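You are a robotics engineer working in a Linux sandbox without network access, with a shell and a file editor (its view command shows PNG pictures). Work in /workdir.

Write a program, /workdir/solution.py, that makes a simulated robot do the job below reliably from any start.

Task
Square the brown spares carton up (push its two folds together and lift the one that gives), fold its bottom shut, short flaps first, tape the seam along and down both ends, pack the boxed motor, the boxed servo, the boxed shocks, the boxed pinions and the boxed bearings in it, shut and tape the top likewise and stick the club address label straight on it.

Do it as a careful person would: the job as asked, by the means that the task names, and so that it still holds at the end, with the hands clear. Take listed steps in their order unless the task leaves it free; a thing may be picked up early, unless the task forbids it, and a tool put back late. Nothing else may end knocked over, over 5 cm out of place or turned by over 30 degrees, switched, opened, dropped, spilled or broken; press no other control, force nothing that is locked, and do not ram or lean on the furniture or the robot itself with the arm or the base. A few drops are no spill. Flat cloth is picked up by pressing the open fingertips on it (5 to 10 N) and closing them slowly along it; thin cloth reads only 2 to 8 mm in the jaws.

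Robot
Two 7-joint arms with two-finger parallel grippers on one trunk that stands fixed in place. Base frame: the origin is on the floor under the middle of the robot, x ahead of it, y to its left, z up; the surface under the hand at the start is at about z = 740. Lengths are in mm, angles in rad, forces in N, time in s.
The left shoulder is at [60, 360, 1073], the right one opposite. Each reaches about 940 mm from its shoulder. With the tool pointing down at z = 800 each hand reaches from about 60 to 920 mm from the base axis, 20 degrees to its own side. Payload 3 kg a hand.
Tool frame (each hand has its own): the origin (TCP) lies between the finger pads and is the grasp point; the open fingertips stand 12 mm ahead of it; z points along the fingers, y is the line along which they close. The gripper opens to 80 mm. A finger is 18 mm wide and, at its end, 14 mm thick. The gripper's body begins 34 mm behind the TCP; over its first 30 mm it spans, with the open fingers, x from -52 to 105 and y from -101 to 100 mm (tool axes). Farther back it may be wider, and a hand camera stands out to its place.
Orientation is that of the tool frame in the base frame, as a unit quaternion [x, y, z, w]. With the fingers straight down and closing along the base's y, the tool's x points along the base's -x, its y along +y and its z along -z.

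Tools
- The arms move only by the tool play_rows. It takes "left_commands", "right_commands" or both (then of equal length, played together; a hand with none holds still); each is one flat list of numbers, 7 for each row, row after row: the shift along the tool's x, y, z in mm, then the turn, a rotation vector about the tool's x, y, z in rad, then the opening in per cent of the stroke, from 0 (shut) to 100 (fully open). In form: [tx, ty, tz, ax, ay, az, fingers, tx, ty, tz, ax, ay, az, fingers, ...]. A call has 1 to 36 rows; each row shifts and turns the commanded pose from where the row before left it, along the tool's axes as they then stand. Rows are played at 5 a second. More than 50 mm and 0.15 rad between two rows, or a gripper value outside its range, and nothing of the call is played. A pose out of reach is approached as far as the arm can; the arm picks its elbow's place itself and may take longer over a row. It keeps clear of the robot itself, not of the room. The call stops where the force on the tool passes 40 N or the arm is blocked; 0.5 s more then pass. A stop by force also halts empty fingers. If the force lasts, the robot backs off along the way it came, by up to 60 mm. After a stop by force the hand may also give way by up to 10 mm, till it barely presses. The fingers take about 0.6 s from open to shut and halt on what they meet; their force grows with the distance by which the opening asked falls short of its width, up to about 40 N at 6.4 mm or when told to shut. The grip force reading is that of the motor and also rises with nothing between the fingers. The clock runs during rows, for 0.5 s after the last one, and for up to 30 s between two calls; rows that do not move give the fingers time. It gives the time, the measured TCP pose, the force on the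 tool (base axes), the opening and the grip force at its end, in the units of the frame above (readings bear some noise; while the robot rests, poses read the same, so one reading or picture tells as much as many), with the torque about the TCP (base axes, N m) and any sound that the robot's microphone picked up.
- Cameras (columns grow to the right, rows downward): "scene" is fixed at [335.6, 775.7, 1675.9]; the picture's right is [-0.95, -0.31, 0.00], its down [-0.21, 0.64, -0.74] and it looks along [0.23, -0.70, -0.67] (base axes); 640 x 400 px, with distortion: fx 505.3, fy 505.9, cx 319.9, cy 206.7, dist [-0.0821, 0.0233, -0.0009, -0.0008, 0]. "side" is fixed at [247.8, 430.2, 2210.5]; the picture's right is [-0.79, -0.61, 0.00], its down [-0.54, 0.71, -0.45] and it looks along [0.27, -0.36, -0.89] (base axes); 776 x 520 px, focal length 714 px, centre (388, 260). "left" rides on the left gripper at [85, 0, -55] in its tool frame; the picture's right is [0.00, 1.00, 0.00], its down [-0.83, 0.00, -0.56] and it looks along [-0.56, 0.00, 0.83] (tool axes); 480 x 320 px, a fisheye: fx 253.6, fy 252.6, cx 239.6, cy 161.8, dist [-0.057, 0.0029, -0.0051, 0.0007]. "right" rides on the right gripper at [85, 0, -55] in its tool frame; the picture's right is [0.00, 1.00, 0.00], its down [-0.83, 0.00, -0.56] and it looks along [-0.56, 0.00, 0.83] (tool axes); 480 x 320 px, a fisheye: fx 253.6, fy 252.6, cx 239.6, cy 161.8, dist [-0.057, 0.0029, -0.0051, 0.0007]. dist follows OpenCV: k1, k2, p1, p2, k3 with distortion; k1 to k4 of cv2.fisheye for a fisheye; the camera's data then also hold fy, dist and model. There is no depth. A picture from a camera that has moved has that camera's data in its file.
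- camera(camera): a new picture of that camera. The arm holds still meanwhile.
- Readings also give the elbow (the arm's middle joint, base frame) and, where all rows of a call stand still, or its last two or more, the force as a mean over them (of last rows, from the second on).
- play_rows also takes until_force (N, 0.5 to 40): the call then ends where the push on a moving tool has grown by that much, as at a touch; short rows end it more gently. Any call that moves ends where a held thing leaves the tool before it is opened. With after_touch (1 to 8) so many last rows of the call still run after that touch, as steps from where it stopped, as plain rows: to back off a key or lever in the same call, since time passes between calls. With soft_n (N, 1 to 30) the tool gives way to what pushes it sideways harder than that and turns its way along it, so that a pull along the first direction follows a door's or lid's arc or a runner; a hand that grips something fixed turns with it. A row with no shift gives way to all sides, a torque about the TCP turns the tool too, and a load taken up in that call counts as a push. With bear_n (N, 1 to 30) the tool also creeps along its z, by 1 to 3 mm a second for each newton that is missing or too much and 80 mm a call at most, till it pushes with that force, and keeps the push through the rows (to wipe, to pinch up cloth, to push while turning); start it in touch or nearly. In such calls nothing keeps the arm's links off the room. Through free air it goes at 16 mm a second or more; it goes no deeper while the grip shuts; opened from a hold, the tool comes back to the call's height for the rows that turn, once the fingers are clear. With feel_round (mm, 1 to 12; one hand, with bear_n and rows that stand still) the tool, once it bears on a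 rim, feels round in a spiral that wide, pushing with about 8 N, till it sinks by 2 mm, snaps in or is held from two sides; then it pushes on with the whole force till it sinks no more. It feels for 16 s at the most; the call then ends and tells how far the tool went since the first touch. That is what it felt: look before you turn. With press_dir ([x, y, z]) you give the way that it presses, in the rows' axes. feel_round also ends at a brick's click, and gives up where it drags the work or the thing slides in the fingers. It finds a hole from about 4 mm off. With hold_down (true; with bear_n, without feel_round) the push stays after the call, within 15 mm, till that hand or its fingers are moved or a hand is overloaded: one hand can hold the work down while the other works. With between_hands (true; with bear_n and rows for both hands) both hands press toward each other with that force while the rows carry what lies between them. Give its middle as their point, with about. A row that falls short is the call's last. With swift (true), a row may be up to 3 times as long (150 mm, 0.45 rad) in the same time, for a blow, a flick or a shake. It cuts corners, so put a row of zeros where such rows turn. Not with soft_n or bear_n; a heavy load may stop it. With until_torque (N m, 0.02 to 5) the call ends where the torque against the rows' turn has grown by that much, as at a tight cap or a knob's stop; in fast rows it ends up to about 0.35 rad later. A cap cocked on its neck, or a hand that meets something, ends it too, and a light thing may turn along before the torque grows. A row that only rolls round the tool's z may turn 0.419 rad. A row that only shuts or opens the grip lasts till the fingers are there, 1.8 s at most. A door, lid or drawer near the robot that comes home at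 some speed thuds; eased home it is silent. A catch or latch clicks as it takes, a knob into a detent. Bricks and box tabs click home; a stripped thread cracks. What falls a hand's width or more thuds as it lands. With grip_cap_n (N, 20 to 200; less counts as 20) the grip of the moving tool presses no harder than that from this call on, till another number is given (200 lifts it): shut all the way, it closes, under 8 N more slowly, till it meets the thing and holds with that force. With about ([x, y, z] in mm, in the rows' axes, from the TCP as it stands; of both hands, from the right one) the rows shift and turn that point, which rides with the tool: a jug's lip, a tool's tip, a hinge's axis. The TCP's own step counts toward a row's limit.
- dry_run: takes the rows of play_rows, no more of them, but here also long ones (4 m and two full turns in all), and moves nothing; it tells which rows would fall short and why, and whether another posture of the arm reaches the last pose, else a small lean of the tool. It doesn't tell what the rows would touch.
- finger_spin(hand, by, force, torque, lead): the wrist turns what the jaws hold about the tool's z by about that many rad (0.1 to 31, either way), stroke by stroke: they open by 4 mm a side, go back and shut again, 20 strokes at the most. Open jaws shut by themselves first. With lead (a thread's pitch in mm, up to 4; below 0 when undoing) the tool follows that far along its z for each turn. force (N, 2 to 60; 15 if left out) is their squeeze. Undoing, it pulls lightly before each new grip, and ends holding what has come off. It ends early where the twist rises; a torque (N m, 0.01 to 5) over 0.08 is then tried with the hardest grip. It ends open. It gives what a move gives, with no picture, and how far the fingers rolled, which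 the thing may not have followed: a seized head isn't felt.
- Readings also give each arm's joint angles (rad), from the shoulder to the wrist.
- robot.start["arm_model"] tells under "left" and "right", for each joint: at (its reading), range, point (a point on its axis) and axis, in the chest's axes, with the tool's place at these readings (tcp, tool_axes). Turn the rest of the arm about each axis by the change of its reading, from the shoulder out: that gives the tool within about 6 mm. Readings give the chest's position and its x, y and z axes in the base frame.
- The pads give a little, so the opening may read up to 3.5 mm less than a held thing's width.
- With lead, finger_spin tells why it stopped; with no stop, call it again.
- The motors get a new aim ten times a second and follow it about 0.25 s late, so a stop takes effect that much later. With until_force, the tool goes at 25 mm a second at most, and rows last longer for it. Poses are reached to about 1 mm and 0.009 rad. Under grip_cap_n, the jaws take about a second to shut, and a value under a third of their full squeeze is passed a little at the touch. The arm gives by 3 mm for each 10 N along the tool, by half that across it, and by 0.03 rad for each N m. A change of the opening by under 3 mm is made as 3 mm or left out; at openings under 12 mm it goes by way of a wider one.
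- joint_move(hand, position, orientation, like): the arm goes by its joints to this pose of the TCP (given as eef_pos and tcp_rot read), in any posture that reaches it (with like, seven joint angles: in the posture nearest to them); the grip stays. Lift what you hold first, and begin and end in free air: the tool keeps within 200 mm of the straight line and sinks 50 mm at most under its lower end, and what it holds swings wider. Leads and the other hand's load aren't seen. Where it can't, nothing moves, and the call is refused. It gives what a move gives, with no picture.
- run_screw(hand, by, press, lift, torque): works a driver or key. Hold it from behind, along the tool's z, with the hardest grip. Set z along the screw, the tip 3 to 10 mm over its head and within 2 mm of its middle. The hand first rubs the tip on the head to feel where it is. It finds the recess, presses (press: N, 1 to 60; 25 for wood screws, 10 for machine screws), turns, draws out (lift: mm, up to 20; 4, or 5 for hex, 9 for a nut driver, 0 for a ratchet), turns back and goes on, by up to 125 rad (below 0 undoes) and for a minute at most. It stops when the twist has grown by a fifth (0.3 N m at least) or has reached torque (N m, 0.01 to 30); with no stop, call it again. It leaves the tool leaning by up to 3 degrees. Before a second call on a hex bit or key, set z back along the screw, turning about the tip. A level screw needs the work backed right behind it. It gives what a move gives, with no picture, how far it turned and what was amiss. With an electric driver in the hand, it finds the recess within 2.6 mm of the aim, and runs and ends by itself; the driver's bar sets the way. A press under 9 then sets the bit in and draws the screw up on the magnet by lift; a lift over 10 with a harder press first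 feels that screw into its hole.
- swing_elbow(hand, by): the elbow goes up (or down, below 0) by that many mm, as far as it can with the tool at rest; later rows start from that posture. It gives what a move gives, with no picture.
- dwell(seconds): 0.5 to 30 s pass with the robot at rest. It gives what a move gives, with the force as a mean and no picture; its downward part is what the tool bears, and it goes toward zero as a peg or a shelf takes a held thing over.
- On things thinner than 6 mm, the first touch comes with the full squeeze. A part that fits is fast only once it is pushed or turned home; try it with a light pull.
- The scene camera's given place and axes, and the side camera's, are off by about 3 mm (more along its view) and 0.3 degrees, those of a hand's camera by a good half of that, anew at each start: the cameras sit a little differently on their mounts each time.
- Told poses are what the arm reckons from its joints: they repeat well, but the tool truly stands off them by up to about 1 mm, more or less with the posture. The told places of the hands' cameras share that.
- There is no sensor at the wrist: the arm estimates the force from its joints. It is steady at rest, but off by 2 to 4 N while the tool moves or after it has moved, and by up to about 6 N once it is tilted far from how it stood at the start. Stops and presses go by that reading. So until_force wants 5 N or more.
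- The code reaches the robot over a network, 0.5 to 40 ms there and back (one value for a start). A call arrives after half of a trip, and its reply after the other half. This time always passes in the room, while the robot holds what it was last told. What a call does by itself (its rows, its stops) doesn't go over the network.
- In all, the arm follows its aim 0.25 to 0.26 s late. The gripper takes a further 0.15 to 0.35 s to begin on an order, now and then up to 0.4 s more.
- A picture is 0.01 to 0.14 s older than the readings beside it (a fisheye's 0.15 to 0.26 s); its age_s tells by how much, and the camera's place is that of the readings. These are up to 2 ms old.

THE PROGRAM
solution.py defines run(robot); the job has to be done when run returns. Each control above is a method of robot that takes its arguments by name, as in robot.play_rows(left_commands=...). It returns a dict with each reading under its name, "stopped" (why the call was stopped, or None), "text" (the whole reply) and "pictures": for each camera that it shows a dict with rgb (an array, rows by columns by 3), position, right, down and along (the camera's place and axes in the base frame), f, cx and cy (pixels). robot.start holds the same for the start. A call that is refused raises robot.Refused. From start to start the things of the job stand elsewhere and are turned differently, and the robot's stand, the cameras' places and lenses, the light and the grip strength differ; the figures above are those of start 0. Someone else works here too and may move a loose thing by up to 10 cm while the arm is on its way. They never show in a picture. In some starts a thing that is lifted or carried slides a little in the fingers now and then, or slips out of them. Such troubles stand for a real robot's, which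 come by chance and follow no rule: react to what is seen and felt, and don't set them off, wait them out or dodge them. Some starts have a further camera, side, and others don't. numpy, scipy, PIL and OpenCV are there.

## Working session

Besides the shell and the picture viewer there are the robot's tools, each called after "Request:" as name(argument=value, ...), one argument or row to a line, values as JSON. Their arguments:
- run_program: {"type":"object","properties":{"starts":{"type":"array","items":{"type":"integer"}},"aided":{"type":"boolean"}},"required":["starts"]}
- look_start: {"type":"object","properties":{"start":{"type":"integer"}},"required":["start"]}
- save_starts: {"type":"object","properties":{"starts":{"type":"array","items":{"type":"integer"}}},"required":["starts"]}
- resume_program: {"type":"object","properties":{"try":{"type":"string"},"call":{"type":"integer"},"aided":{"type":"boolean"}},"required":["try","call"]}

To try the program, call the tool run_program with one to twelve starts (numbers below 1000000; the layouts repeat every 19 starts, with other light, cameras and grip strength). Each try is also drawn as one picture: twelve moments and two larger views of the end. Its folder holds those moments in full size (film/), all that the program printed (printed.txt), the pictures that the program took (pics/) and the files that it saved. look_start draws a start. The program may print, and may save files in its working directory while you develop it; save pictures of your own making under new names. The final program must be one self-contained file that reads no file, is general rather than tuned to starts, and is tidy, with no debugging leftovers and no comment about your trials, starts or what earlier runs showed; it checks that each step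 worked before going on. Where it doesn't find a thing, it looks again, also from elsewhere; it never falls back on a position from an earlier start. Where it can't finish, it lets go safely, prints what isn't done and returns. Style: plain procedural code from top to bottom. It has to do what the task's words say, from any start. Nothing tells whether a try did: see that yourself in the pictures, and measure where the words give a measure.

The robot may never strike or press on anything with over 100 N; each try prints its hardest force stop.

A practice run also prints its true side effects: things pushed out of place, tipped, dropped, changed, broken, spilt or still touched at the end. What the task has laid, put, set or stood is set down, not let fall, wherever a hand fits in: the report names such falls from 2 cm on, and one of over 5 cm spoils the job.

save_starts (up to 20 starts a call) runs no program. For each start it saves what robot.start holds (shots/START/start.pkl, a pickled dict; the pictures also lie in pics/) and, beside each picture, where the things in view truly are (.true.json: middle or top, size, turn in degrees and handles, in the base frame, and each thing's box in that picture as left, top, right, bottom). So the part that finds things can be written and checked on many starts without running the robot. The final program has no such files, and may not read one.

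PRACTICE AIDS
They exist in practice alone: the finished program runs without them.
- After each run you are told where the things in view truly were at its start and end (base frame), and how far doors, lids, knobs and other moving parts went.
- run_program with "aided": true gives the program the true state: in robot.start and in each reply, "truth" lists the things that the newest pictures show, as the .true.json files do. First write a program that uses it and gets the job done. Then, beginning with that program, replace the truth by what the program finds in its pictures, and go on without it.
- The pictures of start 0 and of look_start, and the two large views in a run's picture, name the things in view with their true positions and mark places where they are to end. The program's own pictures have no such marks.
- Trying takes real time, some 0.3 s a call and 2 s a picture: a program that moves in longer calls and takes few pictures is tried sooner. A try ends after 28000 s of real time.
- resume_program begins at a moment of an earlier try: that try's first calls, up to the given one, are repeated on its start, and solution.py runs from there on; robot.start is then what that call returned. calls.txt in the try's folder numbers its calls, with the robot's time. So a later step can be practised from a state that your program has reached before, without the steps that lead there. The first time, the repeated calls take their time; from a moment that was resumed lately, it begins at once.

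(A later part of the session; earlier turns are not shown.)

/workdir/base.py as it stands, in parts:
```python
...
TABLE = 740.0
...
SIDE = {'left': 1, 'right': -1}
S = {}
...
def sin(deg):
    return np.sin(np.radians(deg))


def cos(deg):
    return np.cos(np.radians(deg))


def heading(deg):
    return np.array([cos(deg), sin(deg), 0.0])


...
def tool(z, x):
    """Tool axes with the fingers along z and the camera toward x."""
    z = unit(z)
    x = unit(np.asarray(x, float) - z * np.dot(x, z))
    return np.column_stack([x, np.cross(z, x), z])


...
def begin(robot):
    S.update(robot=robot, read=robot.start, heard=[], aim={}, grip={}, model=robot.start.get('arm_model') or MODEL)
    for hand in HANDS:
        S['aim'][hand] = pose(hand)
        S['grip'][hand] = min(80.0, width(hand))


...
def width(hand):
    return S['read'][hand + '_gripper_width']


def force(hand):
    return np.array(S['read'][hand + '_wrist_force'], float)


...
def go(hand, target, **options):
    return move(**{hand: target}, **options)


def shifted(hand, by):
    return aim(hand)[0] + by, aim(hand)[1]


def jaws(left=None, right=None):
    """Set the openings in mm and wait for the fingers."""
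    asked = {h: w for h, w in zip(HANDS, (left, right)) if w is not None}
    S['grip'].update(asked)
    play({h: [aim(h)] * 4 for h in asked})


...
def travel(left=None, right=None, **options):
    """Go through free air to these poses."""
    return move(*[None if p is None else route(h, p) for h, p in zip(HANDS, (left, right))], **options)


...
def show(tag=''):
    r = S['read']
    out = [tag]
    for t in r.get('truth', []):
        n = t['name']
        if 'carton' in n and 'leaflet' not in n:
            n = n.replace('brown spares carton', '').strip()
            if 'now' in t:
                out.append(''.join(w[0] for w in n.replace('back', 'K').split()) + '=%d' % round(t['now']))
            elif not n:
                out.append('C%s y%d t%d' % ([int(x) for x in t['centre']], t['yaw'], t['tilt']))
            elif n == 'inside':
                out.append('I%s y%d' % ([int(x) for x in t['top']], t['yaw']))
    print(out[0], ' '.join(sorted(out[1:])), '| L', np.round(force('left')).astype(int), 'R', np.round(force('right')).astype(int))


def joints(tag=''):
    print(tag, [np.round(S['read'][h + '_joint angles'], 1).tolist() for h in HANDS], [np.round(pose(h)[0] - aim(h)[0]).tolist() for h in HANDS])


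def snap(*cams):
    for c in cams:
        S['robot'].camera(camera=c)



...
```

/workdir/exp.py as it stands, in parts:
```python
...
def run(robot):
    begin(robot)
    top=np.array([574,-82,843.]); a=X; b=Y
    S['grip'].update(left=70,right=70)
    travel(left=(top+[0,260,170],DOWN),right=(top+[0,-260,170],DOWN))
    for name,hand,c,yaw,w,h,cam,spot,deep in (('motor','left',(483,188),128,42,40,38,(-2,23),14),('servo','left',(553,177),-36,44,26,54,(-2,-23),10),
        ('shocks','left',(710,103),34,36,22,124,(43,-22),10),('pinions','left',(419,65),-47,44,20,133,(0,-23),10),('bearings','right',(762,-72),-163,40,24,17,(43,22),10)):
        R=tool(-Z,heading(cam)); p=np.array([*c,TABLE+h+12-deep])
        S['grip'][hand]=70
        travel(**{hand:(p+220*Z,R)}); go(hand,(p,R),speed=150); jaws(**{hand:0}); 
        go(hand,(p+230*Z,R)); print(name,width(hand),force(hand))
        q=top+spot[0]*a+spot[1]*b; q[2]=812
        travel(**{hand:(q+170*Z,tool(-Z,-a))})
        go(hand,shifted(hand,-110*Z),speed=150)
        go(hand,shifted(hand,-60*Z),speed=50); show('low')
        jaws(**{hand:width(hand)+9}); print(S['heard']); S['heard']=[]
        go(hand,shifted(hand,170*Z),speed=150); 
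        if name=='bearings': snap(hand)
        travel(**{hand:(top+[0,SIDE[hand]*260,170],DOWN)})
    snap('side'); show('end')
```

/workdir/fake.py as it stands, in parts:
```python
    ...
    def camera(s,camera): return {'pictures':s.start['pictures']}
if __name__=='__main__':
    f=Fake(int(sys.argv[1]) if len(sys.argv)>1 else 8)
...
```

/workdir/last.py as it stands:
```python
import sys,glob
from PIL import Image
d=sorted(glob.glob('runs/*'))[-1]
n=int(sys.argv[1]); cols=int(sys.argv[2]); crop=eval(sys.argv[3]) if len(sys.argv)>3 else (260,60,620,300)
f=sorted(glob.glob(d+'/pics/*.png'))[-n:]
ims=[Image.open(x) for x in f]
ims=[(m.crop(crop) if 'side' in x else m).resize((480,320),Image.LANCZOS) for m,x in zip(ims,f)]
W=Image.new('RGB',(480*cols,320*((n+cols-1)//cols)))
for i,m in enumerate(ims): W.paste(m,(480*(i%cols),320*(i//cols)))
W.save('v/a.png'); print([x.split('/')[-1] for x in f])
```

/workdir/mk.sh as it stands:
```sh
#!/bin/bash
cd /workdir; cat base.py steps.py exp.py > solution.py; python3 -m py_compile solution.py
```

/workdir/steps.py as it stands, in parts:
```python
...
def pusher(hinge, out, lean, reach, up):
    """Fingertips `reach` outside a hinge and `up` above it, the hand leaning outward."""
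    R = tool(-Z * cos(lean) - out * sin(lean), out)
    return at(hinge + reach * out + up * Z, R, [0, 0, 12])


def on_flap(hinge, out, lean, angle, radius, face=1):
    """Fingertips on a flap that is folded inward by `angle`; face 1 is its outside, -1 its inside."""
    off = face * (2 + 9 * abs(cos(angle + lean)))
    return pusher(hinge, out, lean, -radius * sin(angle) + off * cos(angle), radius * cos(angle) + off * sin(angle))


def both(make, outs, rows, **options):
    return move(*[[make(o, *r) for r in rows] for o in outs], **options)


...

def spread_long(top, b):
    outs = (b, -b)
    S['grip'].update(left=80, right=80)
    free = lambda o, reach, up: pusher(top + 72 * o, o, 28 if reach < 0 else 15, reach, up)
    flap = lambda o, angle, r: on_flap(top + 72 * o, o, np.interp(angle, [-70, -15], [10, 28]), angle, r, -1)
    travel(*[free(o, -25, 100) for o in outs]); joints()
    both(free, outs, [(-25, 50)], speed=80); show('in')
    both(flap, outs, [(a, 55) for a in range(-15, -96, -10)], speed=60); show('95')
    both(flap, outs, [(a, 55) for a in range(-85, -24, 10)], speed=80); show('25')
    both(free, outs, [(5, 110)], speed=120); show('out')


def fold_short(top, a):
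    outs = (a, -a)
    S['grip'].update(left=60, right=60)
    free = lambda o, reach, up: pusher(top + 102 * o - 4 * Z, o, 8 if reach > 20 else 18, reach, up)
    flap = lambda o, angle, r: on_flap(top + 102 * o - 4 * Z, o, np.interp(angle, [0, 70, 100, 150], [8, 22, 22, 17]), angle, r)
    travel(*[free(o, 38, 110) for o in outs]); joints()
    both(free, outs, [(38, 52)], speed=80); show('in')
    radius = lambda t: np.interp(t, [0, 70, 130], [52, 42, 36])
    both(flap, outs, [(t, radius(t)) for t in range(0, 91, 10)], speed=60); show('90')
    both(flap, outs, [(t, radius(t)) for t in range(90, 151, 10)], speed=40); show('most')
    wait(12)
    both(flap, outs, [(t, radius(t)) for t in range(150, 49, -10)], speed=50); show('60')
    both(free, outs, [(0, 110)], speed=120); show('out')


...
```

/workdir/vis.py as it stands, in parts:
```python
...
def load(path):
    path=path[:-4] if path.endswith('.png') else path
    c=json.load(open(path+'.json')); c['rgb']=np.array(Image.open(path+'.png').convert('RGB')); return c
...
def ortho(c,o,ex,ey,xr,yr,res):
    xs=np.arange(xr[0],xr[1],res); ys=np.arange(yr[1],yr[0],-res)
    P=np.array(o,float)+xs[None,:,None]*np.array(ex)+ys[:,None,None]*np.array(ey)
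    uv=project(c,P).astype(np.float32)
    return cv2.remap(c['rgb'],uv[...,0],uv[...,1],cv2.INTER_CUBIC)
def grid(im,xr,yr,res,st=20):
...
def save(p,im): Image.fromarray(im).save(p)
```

View /workdir/v/a.png

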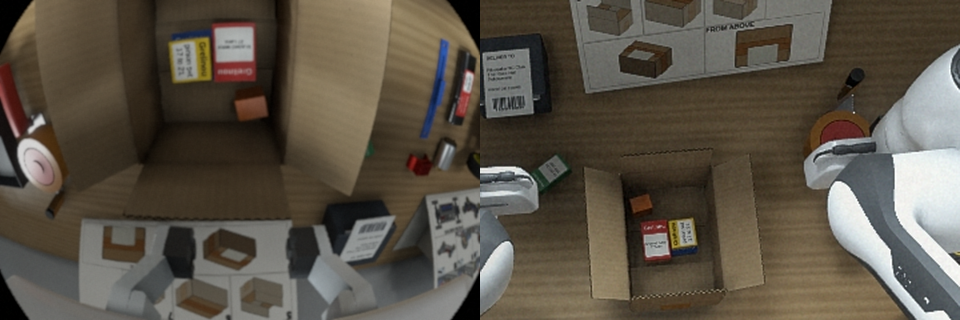

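```bash
cd /workdir
cat > t.py <<'E'
import json,glob,numpy as np,cv2
from vis import *
def things(n):
    d={}
    for f in glob.glob(f'shots/{n}/pics/*.true.json'):
        j=json.load(open(f)); j=j['things'] if isinstance(j,dict) and 'things' in j else j
        if isinstance(j,dict): j=[v for v in j.values() if isinstance(v,list) and v and isinstance(v[0],dict)][0]
        for t in j: d[t['name']]=t
    return d
if __name__=='__main__':
  for n in range(19):
    d=things(n)
    f=lambda k:(str([int(x) for x in d[k]['centre'][:2]]+[int(d[k]['yaw'])]).replace(' ','') if k in d else '-')
    print(n,'C',f('brown spares carton'),'G',f('red tape gun'),'L',f('club address label'),*[f('boxed '+b) for b in ('motor','servo','shocks','pinions','bearings')], 'side' if glob.glob(f'shots/{n}/pics/*side.png') else '')
  print(sorted(set(k for n in range(19) for k in things(n) if 'carton' not in k)))
  print(things(8)['boxed motor'])
E
cp t.py things.py; python3 t.py
```

```text
0 C [579,-102,-98] G - L [870,179,-86] [764,147,52] [583,72,-121] [799,-30,-124] [690,38,177] [499,125,-94] side
1 C [635,-105,-107] G - L [821,106,-69] [542,87,178] [447,-71,19] [624,132,-9] [626,51,-87] [703,95,158] side
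2 C [654,-77,-65] G - L [853,204,-99] [528,183,-124] [663,193,-178] [735,174,165] [642,82,-119] [776,84,-52] side
3 C [704,-37,-72] G - L [931,237,-117] [558,111,-130] [643,198,-155] [727,207,-70] [810,234,-40] [758,112,106] side
4 C [534,-210,-148] G - L [824,111,-73] [716,96,-164] [504,136,170] [737,-132,163] [615,-50,137] [468,-44,70] side
5 C - G - L [817,186,-97] [590,178,47] [493,48,-78] [732,63,36] [610,102,-93] [410,19,-55] side
6 C [641,-80,-78] G - L [857,144,-88] [519,142,39] [512,43,109] [655,166,-78] [695,87,-89] [634,76,177] side
7 C [607,-143,-76] G - L [816,144,-94] [498,145,-74] [676,45,9] [709,120,-93] [523,13,-152] [799,-31,171] side
8 C [549,-82,-92] G [674,-398,10] L [848,153,-89] [483,188,128] [605,142,-39] [710,103,34] [419,65,-47] [762,-72,-163] side
9 C - G - L [849,87,-89] [610,8,-67] [677,86,-75] [428,19,-86] [787,-48,72] [703,-5,173] side
10 C [553,-124,-63] G [614,-438,10] L [824,118,-69] [727,60,171] [440,106,-46] [598,118,62] [520,60,74] [832,-16,159] side
11 C [520,-183,-107] G - L [836,22,-74] [691,-31,-114] [441,39,172] [717,-211,-28] [598,-18,-13] [811,-107,22] side
12 C [681,-139,-108] G - L [825,138,-87] [520,135,173] [515,45,-65] [425,120,14] [621,33,-18] [711,80,127] side
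13 C [617,10,-54] G [726,-307,7] L [931,213,-77] [679,224,166] [783,115,-28] [833,205,-139] [832,33,174] [507,160,-79] side
14 C [595,-179,-102] G - L [806,46,-87] [651,67,166] [446,-32,-113] [681,-21,115] [583,-11,-76] [759,-115,88] side
15 C - G [649,-368,13] L [802,149,-92] [652,113,-123] [551,191,-69] [409,191,15] [674,-18,155] [706,-174,137] side
16 C [601,-69,-77] G - L [807,199,-101] [566,165,-83] [479,73,162] [441,202,-61] [582,81,-78] [648,80,15] side
17 C [639,-156,-116] G [672,-440,9] L [824,154,-109] [552,57,-169] [427,53,144] [427,147,110] [631,36,55] [816,30,-1] side
18 C - G [713,-347,3] L [871,142,-91] [468,131,0] [573,121,-104] [772,62,-119] [649,137,96] [832,-40,56] side
['blue battery strap', 'boxed bearings', 'boxed motor', 'boxed pinions', 'boxed servo', 'boxed shocks', 'club address label', 'front left buggy wheel', 'gold thumb nut', 'label feeder', 'long stick pack', 'rear left buggy wheel', 'rear right buggy wheel', 'red finned motor clamp', 'red tape gun', 'silver buggy motor', 'yellow capped oil']
{'name': 'boxed motor', 'centre': [483.0, 188.0, 760.0], 'size': [42.0, 62.0, 40.0], 'yaw': 128.0, 'tilt': 0, 'foot_top_z': [740.0, 780.0], 'box': [224, 4, 278, 54]}
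```

```bash
cd /workdir; cat > t.py <<'E'
from vis import *
import sys,glob
ims=[]
for n in (3,11,4,13):
    a=None
    xr,yr=(-750,650),(200,1100)
    c=load(f'shots/{n}/pics/000_side')
    im=ortho(c,[0,0,745],[0,-1,0],[1,0,0],xr,yr,2.0)
    im=grid(im,xr,yr,2.0,100)
    cv2.putText(im,str(n),(20,40),0,1,(255,0,0),2)
    ims.append(im)
save('v/a.png',np.vstack([np.hstack(ims[:2]),np.hstack(ims[2:])]))
E
python3 t.py
```

```text
(no output)
```

View /workdir/v/a.png

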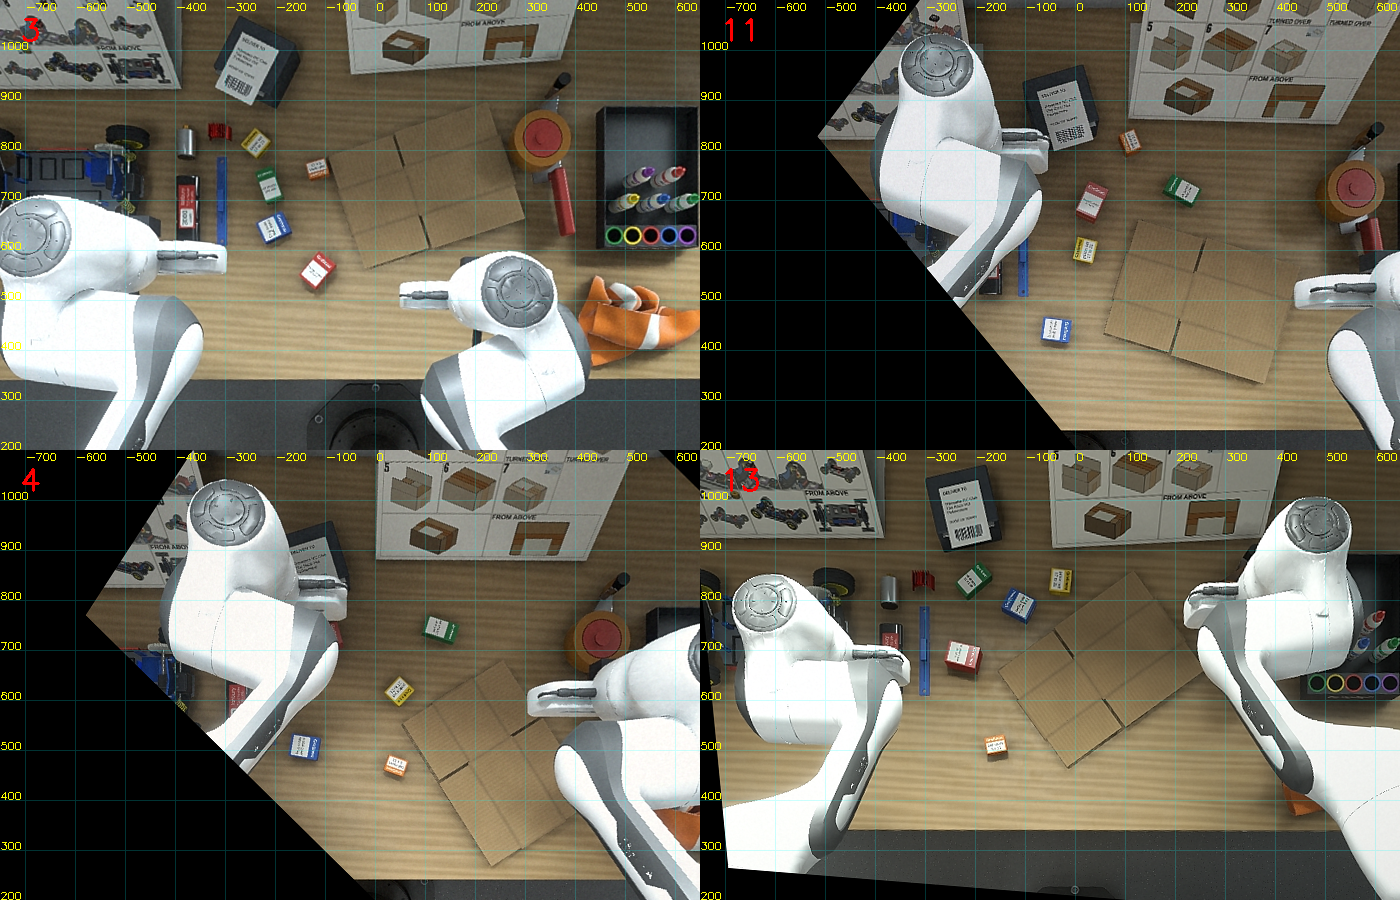

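```bash
cd /workdir
python3 - <<'E'
s=open('steps.py').read()
a=s.index('def spread_long'); b=s.index('def fold_short')
s=s[:a]+'''def spread(rim, out, half, opening, most):
    """Bend two opposite flaps outward, the left hand's one toward `out`."""
    outs = (out, -out)
    S['grip'].update(left=opening, right=opening)
    inner = 28 if half < 80 else 16
    free = lambda o, reach, up: pusher(rim + half * o, o, inner if reach < 0 else 15, reach, up)
    flap = lambda o, angle, r: on_flap(rim + half * o, o, np.interp(angle, [-70, -15], [10, inner]), angle, r, -1)
    travel(*[free(o, -25, 100) for o in outs]); joints()
    both(free, outs, [(-25, 50)], speed=80); show('in')
    both(flap, outs, [(a, 55) for a in range(-15, -most - 1, -10)], speed=60); show('most')
    both(flap, outs, [(a, 55) for a in range(10 - most, -24, 10)], speed=80)
    both(free, outs, [(5, 110)], speed=120); show('out')


'''+s[b:]
open('steps.py','w').write(s)
E
cat > exp.py <<'E'
STAGE=0
FAKE=False
def around(top,l,r,far=230,up=190):
    travel(pusher(top,heading(l),12,far,up), pusher(top,heading(r),12,far,up))
def run(robot):
    begin(robot)
    top=np.array([574,-82,843.]); a=X; b=Y
    around(top,135,-45)
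    spread(top-4*Z,-a,102,60,85)
    around(top,135,-45)
    S['grip'].update(left=80,right=80)
    around(top,90,-90,260)
    for name,hand,c,cam,tilt,h,x,floor in (('motor','left',(483,188),128,0,40,0,744),('servo','left',(553,177),144,0,26,-52,748),
        ('shocks','left',(710,103),34,15,22,48,748),('pinions','left',(419,65),133,0,20,0,784),('bearings','right',(762,-72),17,0,24,48,770)):
        R=tool(-Z*cos(tilt)+heading(cam)*sin(tilt),heading(cam)); p=np.array([*c,TABLE+h+2+tilt/10])
        S['grip'][hand]=80
        travel(**{hand:(p+220*Z,R)}); go(hand,(p,R),speed=150); jaws(**{hand:0}); 
        go(hand,(p+230*Z,R)); print(name,width(hand),force(hand))
        q=top+x*a; q[2]=max(812,floor+h+3)
        travel(**{hand:(q+170*Z,tool(-Z,-a if x>=0 else a))})
        go(hand,shifted(hand,-110*Z),speed=150)
        go(hand,shifted(hand,-60*Z),speed=50); show('low')
        jaws(**{hand:min(80,width(hand)+9)}); print(S['heard']); S['heard']=[]
        go(hand,shifted(hand,170*Z),speed=150); 
        if name=='bearings': snap(hand)
        travel(**{hand:pusher(top,SIDE[hand]*Y,12,260,190)})
    snap('side'); show('end')
E
./mk.sh; python3 fake.py 8 2>&1 | grep fake
```

```text
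fake time 113.00000000000001 calls 58
```

Request:
resume_program(
  try="042_start8",
  call=118,
  aided=true,
)

```text
start 8: the program ran to its end; ended at 384 s after 60 calls; force stops 0; side effects: boxed motor was let fall 3 cm into its place; boxed servo was let fall 4 cm into its place; boxed shocks was let fall 3 cm into its place; boxed bearings was let fall 2 cm into its place; picture: runs/044_start8/film.png
truly, at the start (base frame, mm): brown spares carton middle [549.0, -82.0, 742.0], turned -92.0 degrees; boxed motor middle [483.0, 188.0, 760.0], turned 128.0 degrees; brown spares carton inside top [504.0, -81.0, 813.0], turned -92.0 degrees; boxed servo middle [605.0, 142.0, 753.0], turned -39.0 degrees; boxed shocks middle [710.0, 103.0, 751.0], turned 34.0 degrees; boxed pinions middle [419.0, 65.0, 750.0], turned -47.0 degrees; boxed bearings middle [762.0, -72.0, 752.0], turned -163.0 degrees; club address label middle [848.0, 153.0, 815.0], turned -89.0 degrees; brown spares carton back top flap middle [630.0, -225.0, 751.0], turned to 0.0 degrees (shut 90.0, open 0.0); brown spares carton right top flap middle [625.0, -255.0, 744.0], turned to -0.0 degrees (shut 90.0, open 0.0); brown spares carton back wall middle [544.0, -222.0, 751.0], turned to 178.0 degrees (shut 90.0, open 0.0); brown spares carton right wall middle [543.0, -253.0, 744.0], turned to 2.0 degrees (shut 90.0, open 0.0); red tape gun middle [674.0, -398.0, 769.0], turned 10.0 degrees; brown spares carton front top flap middle [635.0, -85.0, 742.0], turned to 0.0 degrees (shut 90.0, open 0.0); brown spares carton back bottom flap middle [458.0, -219.0, 751.0], turned to 0.0 degrees (shut 90.0, open 0.0); brown spares carton left top flap middle [632.0, -55.0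, 748.0], turned to 0.0 degrees (shut 90.0, open 0.0)
truly, at the end (base frame, mm): brown spares carton middle [557.0, -162.0, 792.0], turned -180.0 degrees; boxed motor middle [556.0, -90.0, 764.0], turned -180.0 degrees; brown spares carton inside top [556.0, -90.0, 748.0], turned -180.0 degrees; boxed servo middle [505.0, -92.0, 760.0], turned -179.0 degrees; boxed shocks middle [616.0, -85.0, 758.0], turned 179.0 degrees; boxed pinions middle [560.0, -86.0, 794.0], turned 1.0 degrees; boxed bearings middle [625.0, -80.0, 781.0], turned 0.0 degrees; club address label middle [848.0, 153.0, 815.0], turned -89.0 degrees; brown spares carton front top flap middle [557.0, -188.0, 868.0], turned to -45.9 degrees (shut 90.0, open 0.0); brown spares carton back top flap middle [555.0, 7.0, 868.0], turned to -45.7 degrees (shut 90.0, open 0.0); red tape gun middle [675.0, -400.0, 769.0], turned 10.0 degrees; blue battery strap middle [598.0, 255.0, 747.0], turned 0.0 degrees; brown spares carton back wall middle [555.0, -18.0, 792.0], turned to 90.2 degrees (shut 90.0, open 0.0); yellow capped oil middle [586.0, -532.0, 791.0], turned -90.0 degrees; long stick pack middle [578.0, 319.0, 752.0], turned 0.0 degrees; red finned motor clamp middle [732.0, 257.0, 757.0], turned -90.0 degrees
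truly, parts that move: brown spares carton back top flap turns from 90 (shut) to 0 (open) degrees: 0 at the start, -75.9 to 0 on the way, -45.7 at the end; brown spares carton right top flap turns from 90 (shut) to 0 (open) degrees: -0 at the start, -83.8 to -0 on the way, -40.5 at the end; brown spares carton back wall turns from 90 (shut) to 0 (open) degrees: 178 at the start, 90.2 to 178 on the way, 90.2 at the end; brown spares carton right wall turns from 90 (shut) to 0 (open) degrees: 2 at the start, 2 to 89.8 on the way, 89.8 at the end; brown spares carton front top flap turns from 90 (shut) to 0 (open) degrees: 0 at the start, -66.4 to 0 on the way, -45.9 at the end; brown spares carton back bottom flap turns from 90 (shut) to 0 (open) degrees: 0 at the start, 0 to 90.1 on the way, 90 at the end; brown spares carton left top flap turns from 90 (shut) to 0 (open) degrees: 0 at the start, -119.8 to 0 on the way, -65.3 at the end; brown spares carton left wall turns from 90 (shut) to 0 (open) degrees: 89.8 at the start, 89.8 to 89.8 on the way, 89.8 at the end
 [[0.2, 0.4, 0.7, 2.1, -0.7, 0.7, 1.3], [-0.1, 0.7, 0.7, 1.5, -0.3, 1.4, -2.5]] [[0.0, -0.0, -0.0], [0.0, -0.0, 0.0]]
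in C[574, -154, 792] y-180 t90 I[574, -82, 748] y-180 Ktf=-46 Kw=90 ftf=-46 ltf=0 lw=90 rbf=90 rtf=0 rw=90 | L [ 0 -1  0] R [0 0 2]
most C[576, -155, 792] y180 t90 I[576, -83, 748] y180 Ktf=-45 ftf=-46 lbf=90 ltf=-83 lw=90 rbf=90 rtf=-84 rw=90 | L [ 3 -1  3] R [-2  1  3]
out C[576, -155, 792] y180 t90 I[576, -83, 748] y180 Ktf=-45 Kw=90 ftf=-46 lbf=90 ltf=-41 lw=90 rtf=-41 rw=90 | L [ 0  0 -1] R [ 1  0 -1]
motor 61.8 [ 1.  -0.5 -2.3]
low C[576, -155, 792] y180 t90 I[576, -83, 748] y180 Kbf=90 Kw=90 fbf=90 ftf=-65 lbf=90 lw=90 rbf=90 rw=90 | L [ 0  0 10] R [0 1 0]
[]
servo 55.5 [ 0.   0.1 -2.1]
low C[576, -155, 792] y180 t90 I[576, -83, 748] y180 Kbf=90 Ktf=-68 Kw=90 fbf=90 ftf=-66 rbf=90 rtf=-41 rw=90 | L [ 2  0 11] R [1 1 1]
[]
shocks 65.5 [-0.1 -0.6 -1.3]
low C[571, -161, 792] y179 t90 I[572, -89, 748] y179 Kbf=90 Ktf=-75 Kw=90 fbf=90 ftf=-59 lbf=90 ltf=-40 lw=90 | L [-1  2 12] R [0 0 0]
[]
pinions 39.3 [ 0.5 -1.   0.6]
low C[571, -161, 792] y179 t90 I[572, -89, 748] y179 Kbf=90 Ktf=-76 Kw=90 fbf=90 lbf=90 lw=90 rbf=90 rw=90 | L [-1  1 14] R [ 1  0 -1]
[]
bearings 31.4 [2.  1.1 0. ]
low C[557, -162, 792] y-180 t90 I[556, -90, 748] y-180 Kbf=90 Ktf=-75 Kw=90 fbf=90 ftf=-57 lbf=90 ltf=-65 lw=90 | L [-1  0  2] R [-1  1 14]
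[]
end C[557, -162, 792] y-180 t90 I[556, -90, 748] y-180 Ktf=-46 Kw=90 ftf=-46 | L [-1 -1  0] R [1 2 0]
```

```bash
cd /workdir; python3 last.py 2 2; tail -1 runs/044*/calls.txt
```

```text
['215_right.png', '217_side.png']
178 384.0 s camera
```

View /workdir/v/a.png

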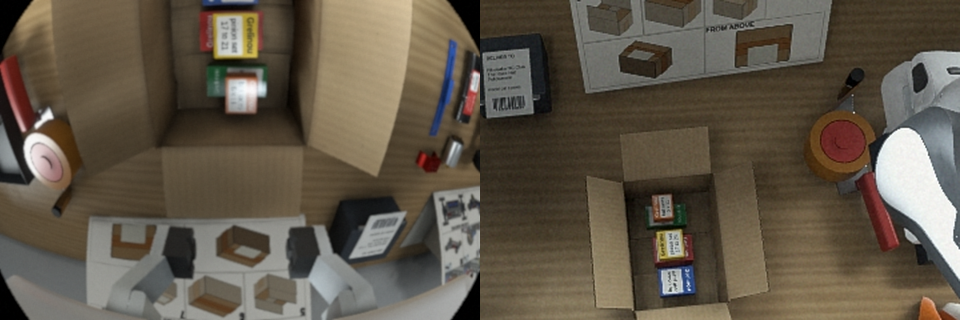

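```bash
cd /workdir && ls && cat base.py
```

```text
__pycache__
base.py
exp.py
fake.py
ik.py
kin.py
last.py
lastm.sh
mk.sh
mont.py
pics
runs
shots
solution.py
start0
steps.py
t.py
things.py
v
vis.py
import numpy as np
import cv2
from scipy.spatial.transform import Rotation as Rot

X, Y, Z = np.eye(3)
TABLE = 740.0
HANDS = ('left', 'right')
SIDE = {'left': 1, 'right': -1}
S = {}


class Failed(Exception):
    pass


def unit(v):
    v = np.asarray(v, float)
    return v / np.linalg.norm(v)


def rot(axis, deg):
    return Rot.from_rotvec(unit(axis) * np.radians(deg)).as_matrix()


def sin(deg):
    return np.sin(np.radians(deg))


def cos(deg):
    return np.cos(np.radians(deg))


def heading(deg):
    return np.array([cos(deg), sin(deg), 0.0])


def wrap(deg, period=360.0):
    return (deg + period / 2) % period - period / 2


def tool(z, x):
    """Tool axes with the fingers along z and the camera toward x."""
    z = unit(z)
    x = unit(np.asarray(x, float) - z * np.dot(x, z))
    return np.column_stack([x, np.cross(z, x), z])


def at(point, R, offset):
    """The pose that puts the tool's point `offset` on `point`."""
    return np.asarray(point, float) - R @ np.asarray(offset, float), R


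DOWN = tool(-Z, -X)


def begin(robot):
    S.update(robot=robot, read=robot.start, heard=[], aim={}, grip={}, model=robot.start.get('arm_model') or MODEL)
    for hand in HANDS:
        S['aim'][hand] = pose(hand)
        S['grip'][hand] = min(80.0, width(hand))


def pose(hand):
    r = S['read']
    return np.array(r[hand + '_eef_pos'], float), Rot.from_quat(r[hand + '_tcp_rot']).as_matrix()


def aim(hand):
    return S['aim'][hand]


def width(hand):
    return S['read'][hand + '_gripper_width']


def force(hand):
    return np.array(S['read'][hand + '_wrist_force'], float)


def heard(reply):
    lines = [line[6:] for line in reply['text'].split('\n') if line.startswith('heard:')]
    return [sound.strip() for line in lines for sound in line.split(',')]


def between(a, b, share):
    turn = Rot.from_matrix(a[1].T @ b[1]).as_rotvec()
    return a[0] + (b[0] - a[0]) * share, a[1] @ Rot.from_rotvec(turn * share).as_matrix()


def gap(a, b):
    return np.linalg.norm(b[0] - a[0]), Rot.from_matrix(a[1].T @ b[1]).magnitude()


def move(left=None, right=None, speed=220.0, spin=0.7, **options):
    """Take the hands through their poses, in step with each other, on straight lines."""
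    paths = {h: ([p] if isinstance(p[0], np.ndarray) else list(p)) for h, p in zip(HANDS, (left, right)) if p is not None}
    legs = max(len(p) for p in paths.values())
    paths = {h: [aim(h)] + p + [p[-1]] * (legs - len(p)) for h, p in paths.items()}
    times = [0.0]
    for k in range(legs):
        gaps = [gap(p[k], p[k + 1]) for p in paths.values()]
        times.append(times[-1] + max(max(d / speed, a / spin, 1e-4) for d, a in gaps))
    count = max(1, int(np.ceil(times[-1] * 5)))
    marks = np.interp(np.linspace(0, times[-1], count + 1)[1:], times, np.arange(legs + 1))
    dense = {h: [between(p[min(int(m), legs - 1)], p[min(int(m), legs - 1) + 1], m - min(int(m), legs - 1))
                 for m in marks] for h, p in paths.items()}
    return play(dense, **options)


def play(dense, **options):
    """Play poses row by row. Returns why the robot stopped, or None."""
    count = len(next(iter(dense.values())))
    size = int(np.ceil(count / np.ceil(count / 36)))
    for first in range(0, count, size):
        commands = {}
        for hand, path in dense.items():
            p, R = aim(hand)
            rows = []
            for q, Q in path[first:first + size]:
                rows += [*(R.T @ (q - p)), *Rot.from_matrix(R.T @ Q).as_rotvec(), S['grip'][hand] / 0.8]
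                p, R = q, Q
            commands[hand + '_commands'] = [float(v) for v in rows]
            S['aim'][hand] = p, R
        S['read'] = S['robot'].play_rows(**commands, **options)
        S['heard'] += heard(S['read'])
        odd = [l for l in S['read']['text'].split('\n') if not l.startswith(('clock', 'left_', 'right_', 'chest', 'left joints', 'right joints'))]
        odd = [l for l in odd if l and not l.startswith(('stops so far','heard'))]
        if odd and not options.get('until_force'): print('  !!', ' | '.join(odd)[:200])
        if 'out of reach' in S['read']['text']:
            joints('reach'); raise Failed('out of reach')
        if S['read']['stopped']:
            for hand in dense:
                S['aim'][hand] = pose(hand)
            return S['read']['stopped']
    return None


def go(hand, target, **options):
    return move(**{hand: target}, **options)


def shifted(hand, by):
    return aim(hand)[0] + by, aim(hand)[1]


def jaws(left=None, right=None):
    """Set the openings in mm and wait for the fingers."""
    asked = {h: w for h, w in zip(HANDS, (left, right)) if w is not None}
    S['grip'].update(asked)
    play({h: [aim(h)] * 4 for h in asked})


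def arm(hand, angles):
    """The tool's pose and the arm's Jacobian at these joint angles."""
    model = S['model'][hand]
    R, t, points, axes = np.eye(3), np.array(S['read']['chest position'], float), [], []
    for point, axis, turn in zip(model['point'], model['axis'], np.subtract(angles, model['at'])):
        points.append(R @ point + t)
        axes.append(R @ axis)
        R = R @ rot(axis, np.degrees(turn))
        t = points[-1] - R @ point
    tcp = R @ model['tcp'] + t
    return tcp, R @ np.transpose(model['tool_axes']), np.hstack([np.cross(axes, tcp - points) / 300, axes]).T


def route(hand, target, steps=24):
    """A straight way to a pose on which the wrist rolls the way round that its range allows."""
    p, R = aim(hand)
    normal = np.cross(R[:, 2], target[1][:, 2])
    tilt = normal / max(np.linalg.norm(normal), 1e-9) * np.arctan2(np.linalg.norm(normal), R[:, 2] @ target[1][:, 2])
    left_over = (Rot.from_rotvec(tilt).as_matrix() @ R).T @ target[1]
    roll = np.degrees(np.arctan2(left_over[1, 0], left_over[0, 0]))
    way = lambda roll: [(p + (target[0] - p) * s, Rot.from_rotvec(tilt * s).as_matrix() @ R @ rot(Z, roll * s))
                        for s in np.linspace(0, 1, steps + 1)[1:]]
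    angles = np.array(S['read'][hand + '_joint angles'], float)
    for q, Q in way(roll):
        tcp, axes, J = arm(hand, angles)
        error = np.r_[(q - tcp) / 300, Rot.from_matrix(Q @ axes.T).as_rotvec()]
        angles += J.T @ np.linalg.solve(J @ J.T + 1e-3 * np.eye(6), error)
    turns = round((angles[6] - np.mean(S['model'][hand]['range'][6])) / (2 * np.pi))
    return way(roll - 360 * turns * np.sign(arm(hand, angles)[2][3:, 6] @ target[1][:, 2]))


def travel(left=None, right=None, **options):
    """Go through free air to these poses."""
    return move(*[None if p is None else route(h, p) for h, p in zip(HANDS, (left, right))], **options)


def camera_pose(eye, target, top):
    """The tool pose that puts the hand's camera at `eye`, looking at `target`, the picture's top toward `top`."""
    along = unit(np.asarray(target, float) - eye)
    down = unit(-np.asarray(top, float) + along * np.dot(top, along))
    R = tool(0.827 * along - 0.562 * down, -0.562 * along - 0.827 * down)
    return at(eye, R, [85, 0, -55])


# ---- dev
MODEL = {'left': {'at': [0.27384, -0.08866, 0.08796, 2.13663, 0.00873, 1.09397, 0.35762], 'range': [[-2.86234, 2.86234], [-1.72788, 1.72788], [-2.86234, 2.86234], [0.10472, 3.03687], [-2.86234, 2.86234], [-0.57596, 3.12414], [-3.64774, 2.07694]], 'point': [[60.0, 360.0, 0.0], [60.0, 360.0, 0.0], [33.1, 367.6, 314.8], [109.9, 338.5, 322.0], [464.7, 205.2, 218.8], [464.7, 205.2, 218.8], [547.0, 174.4, 111.8]], 'axis': [[0.0, 0.0, -1.0], [0.2705, 0.9627, 0.0], [0.0853, -0.024, -0.9961], [0.3536, 0.9354, 0.0078], [-0.832, 0.3107, 0.4595], [0.3498, 0.9368, -0.0001], [0.0007, -0.0002, 1.0]], 'slides': [False, False, False, False, False, False, False], 'tcp': [547.0, 174.4, 11.8], 'tool_axes': [[-1.0, -0.0002, 0.0007], [-0.0001, 1.0, 0.0002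], [-0.0007, 0.0002, -1.0]]}, 'right': {'at': [0.14905, 0.19443, 0.08168, 2.01498, -0.01955, 0.93305, 0.23981], 'range': [[-2.86234, 2.86234], [-1.72788, 1.72788], [-2.86234, 2.86234], [0.10472, 3.03687], [-2.86234, 2.86234], [-0.57596, 3.12414], [-3.64774, 2.07694]], 'point': [[60.0, -360.0, 0.0], [60.0, -360.0, 0.0], [120.4, -350.9, 310.0], [199.1, -332.3, 294.2], [546.8, -248.6, 131.7], [546.8, -248.6, 131.7], [632.3, -227.6, 24.7]], 'axis': [[0.0, 0.0, 1.0], [-0.1485, 0.9889, 0.0], [0.191, 0.0287, 0.9812], [-0.2271, 0.9737, 0.0158], [0.7801, 0.1916, -0.5955], [-0.2385, 0.9711, 0.0], [-0.0001, 0.0, -1.0]], 'slides': [False, False, False, False, False, False, False], 'tcp': [632.3, -227.6, -75.3], 'tool_axes': [[-1.0, -0.001, 0.0001], [-0.001, 1.0, 0.0], [-0.0001, 0.0, -1.0]]}}
def show(tag=''):
    r = S['read']
    out = [tag]
    for t in r.get('truth', []):
        n = t['name']
        if 'carton' in n and 'leaflet' not in n:
            n = n.replace('brown spares carton', '').strip()
            if 'now' in t:
                out.append(''.join(w[0] for w in n.replace('back', 'K').split()) + '=%d' % round(t['now']))
            elif not n:
                out.append('C%s y%d t%d' % ([int(x) for x in t['centre']], t['yaw'], t['tilt']))
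            elif n == 'inside':
                out.append('I%s y%d' % ([int(x) for x in t['top']], t['yaw']))
    print(out[0], ' '.join(sorted(out[1:])), '| L', np.round(force('left')).astype(int), 'R', np.round(force('right')).astype(int))


def joints(tag=''):
    print(tag, [np.round(S['read'][h + '_joint angles'], 1).tolist() for h in HANDS], [np.round(pose(h)[0] - aim(h)[0]).tolist() for h in HANDS])


def snap(*cams):
    for c in cams:
        S['robot'].camera(camera=c)



def truth(name):
    return [t for t in S['read']['truth'] if t['name'] == name][0]


def box_now():
    t = truth('brown spares carton inside'); f = truth('brown spares carton')
    w = [x['now'] for x in S['read']['truth'] if x['name'].endswith(('left wall', 'right wall'))]
    c = np.array([*t['top'][:2], 0.0])
    return c + 70 * cos(w[0] if w else 90) * heading(t['yaw']), t['yaw']
```

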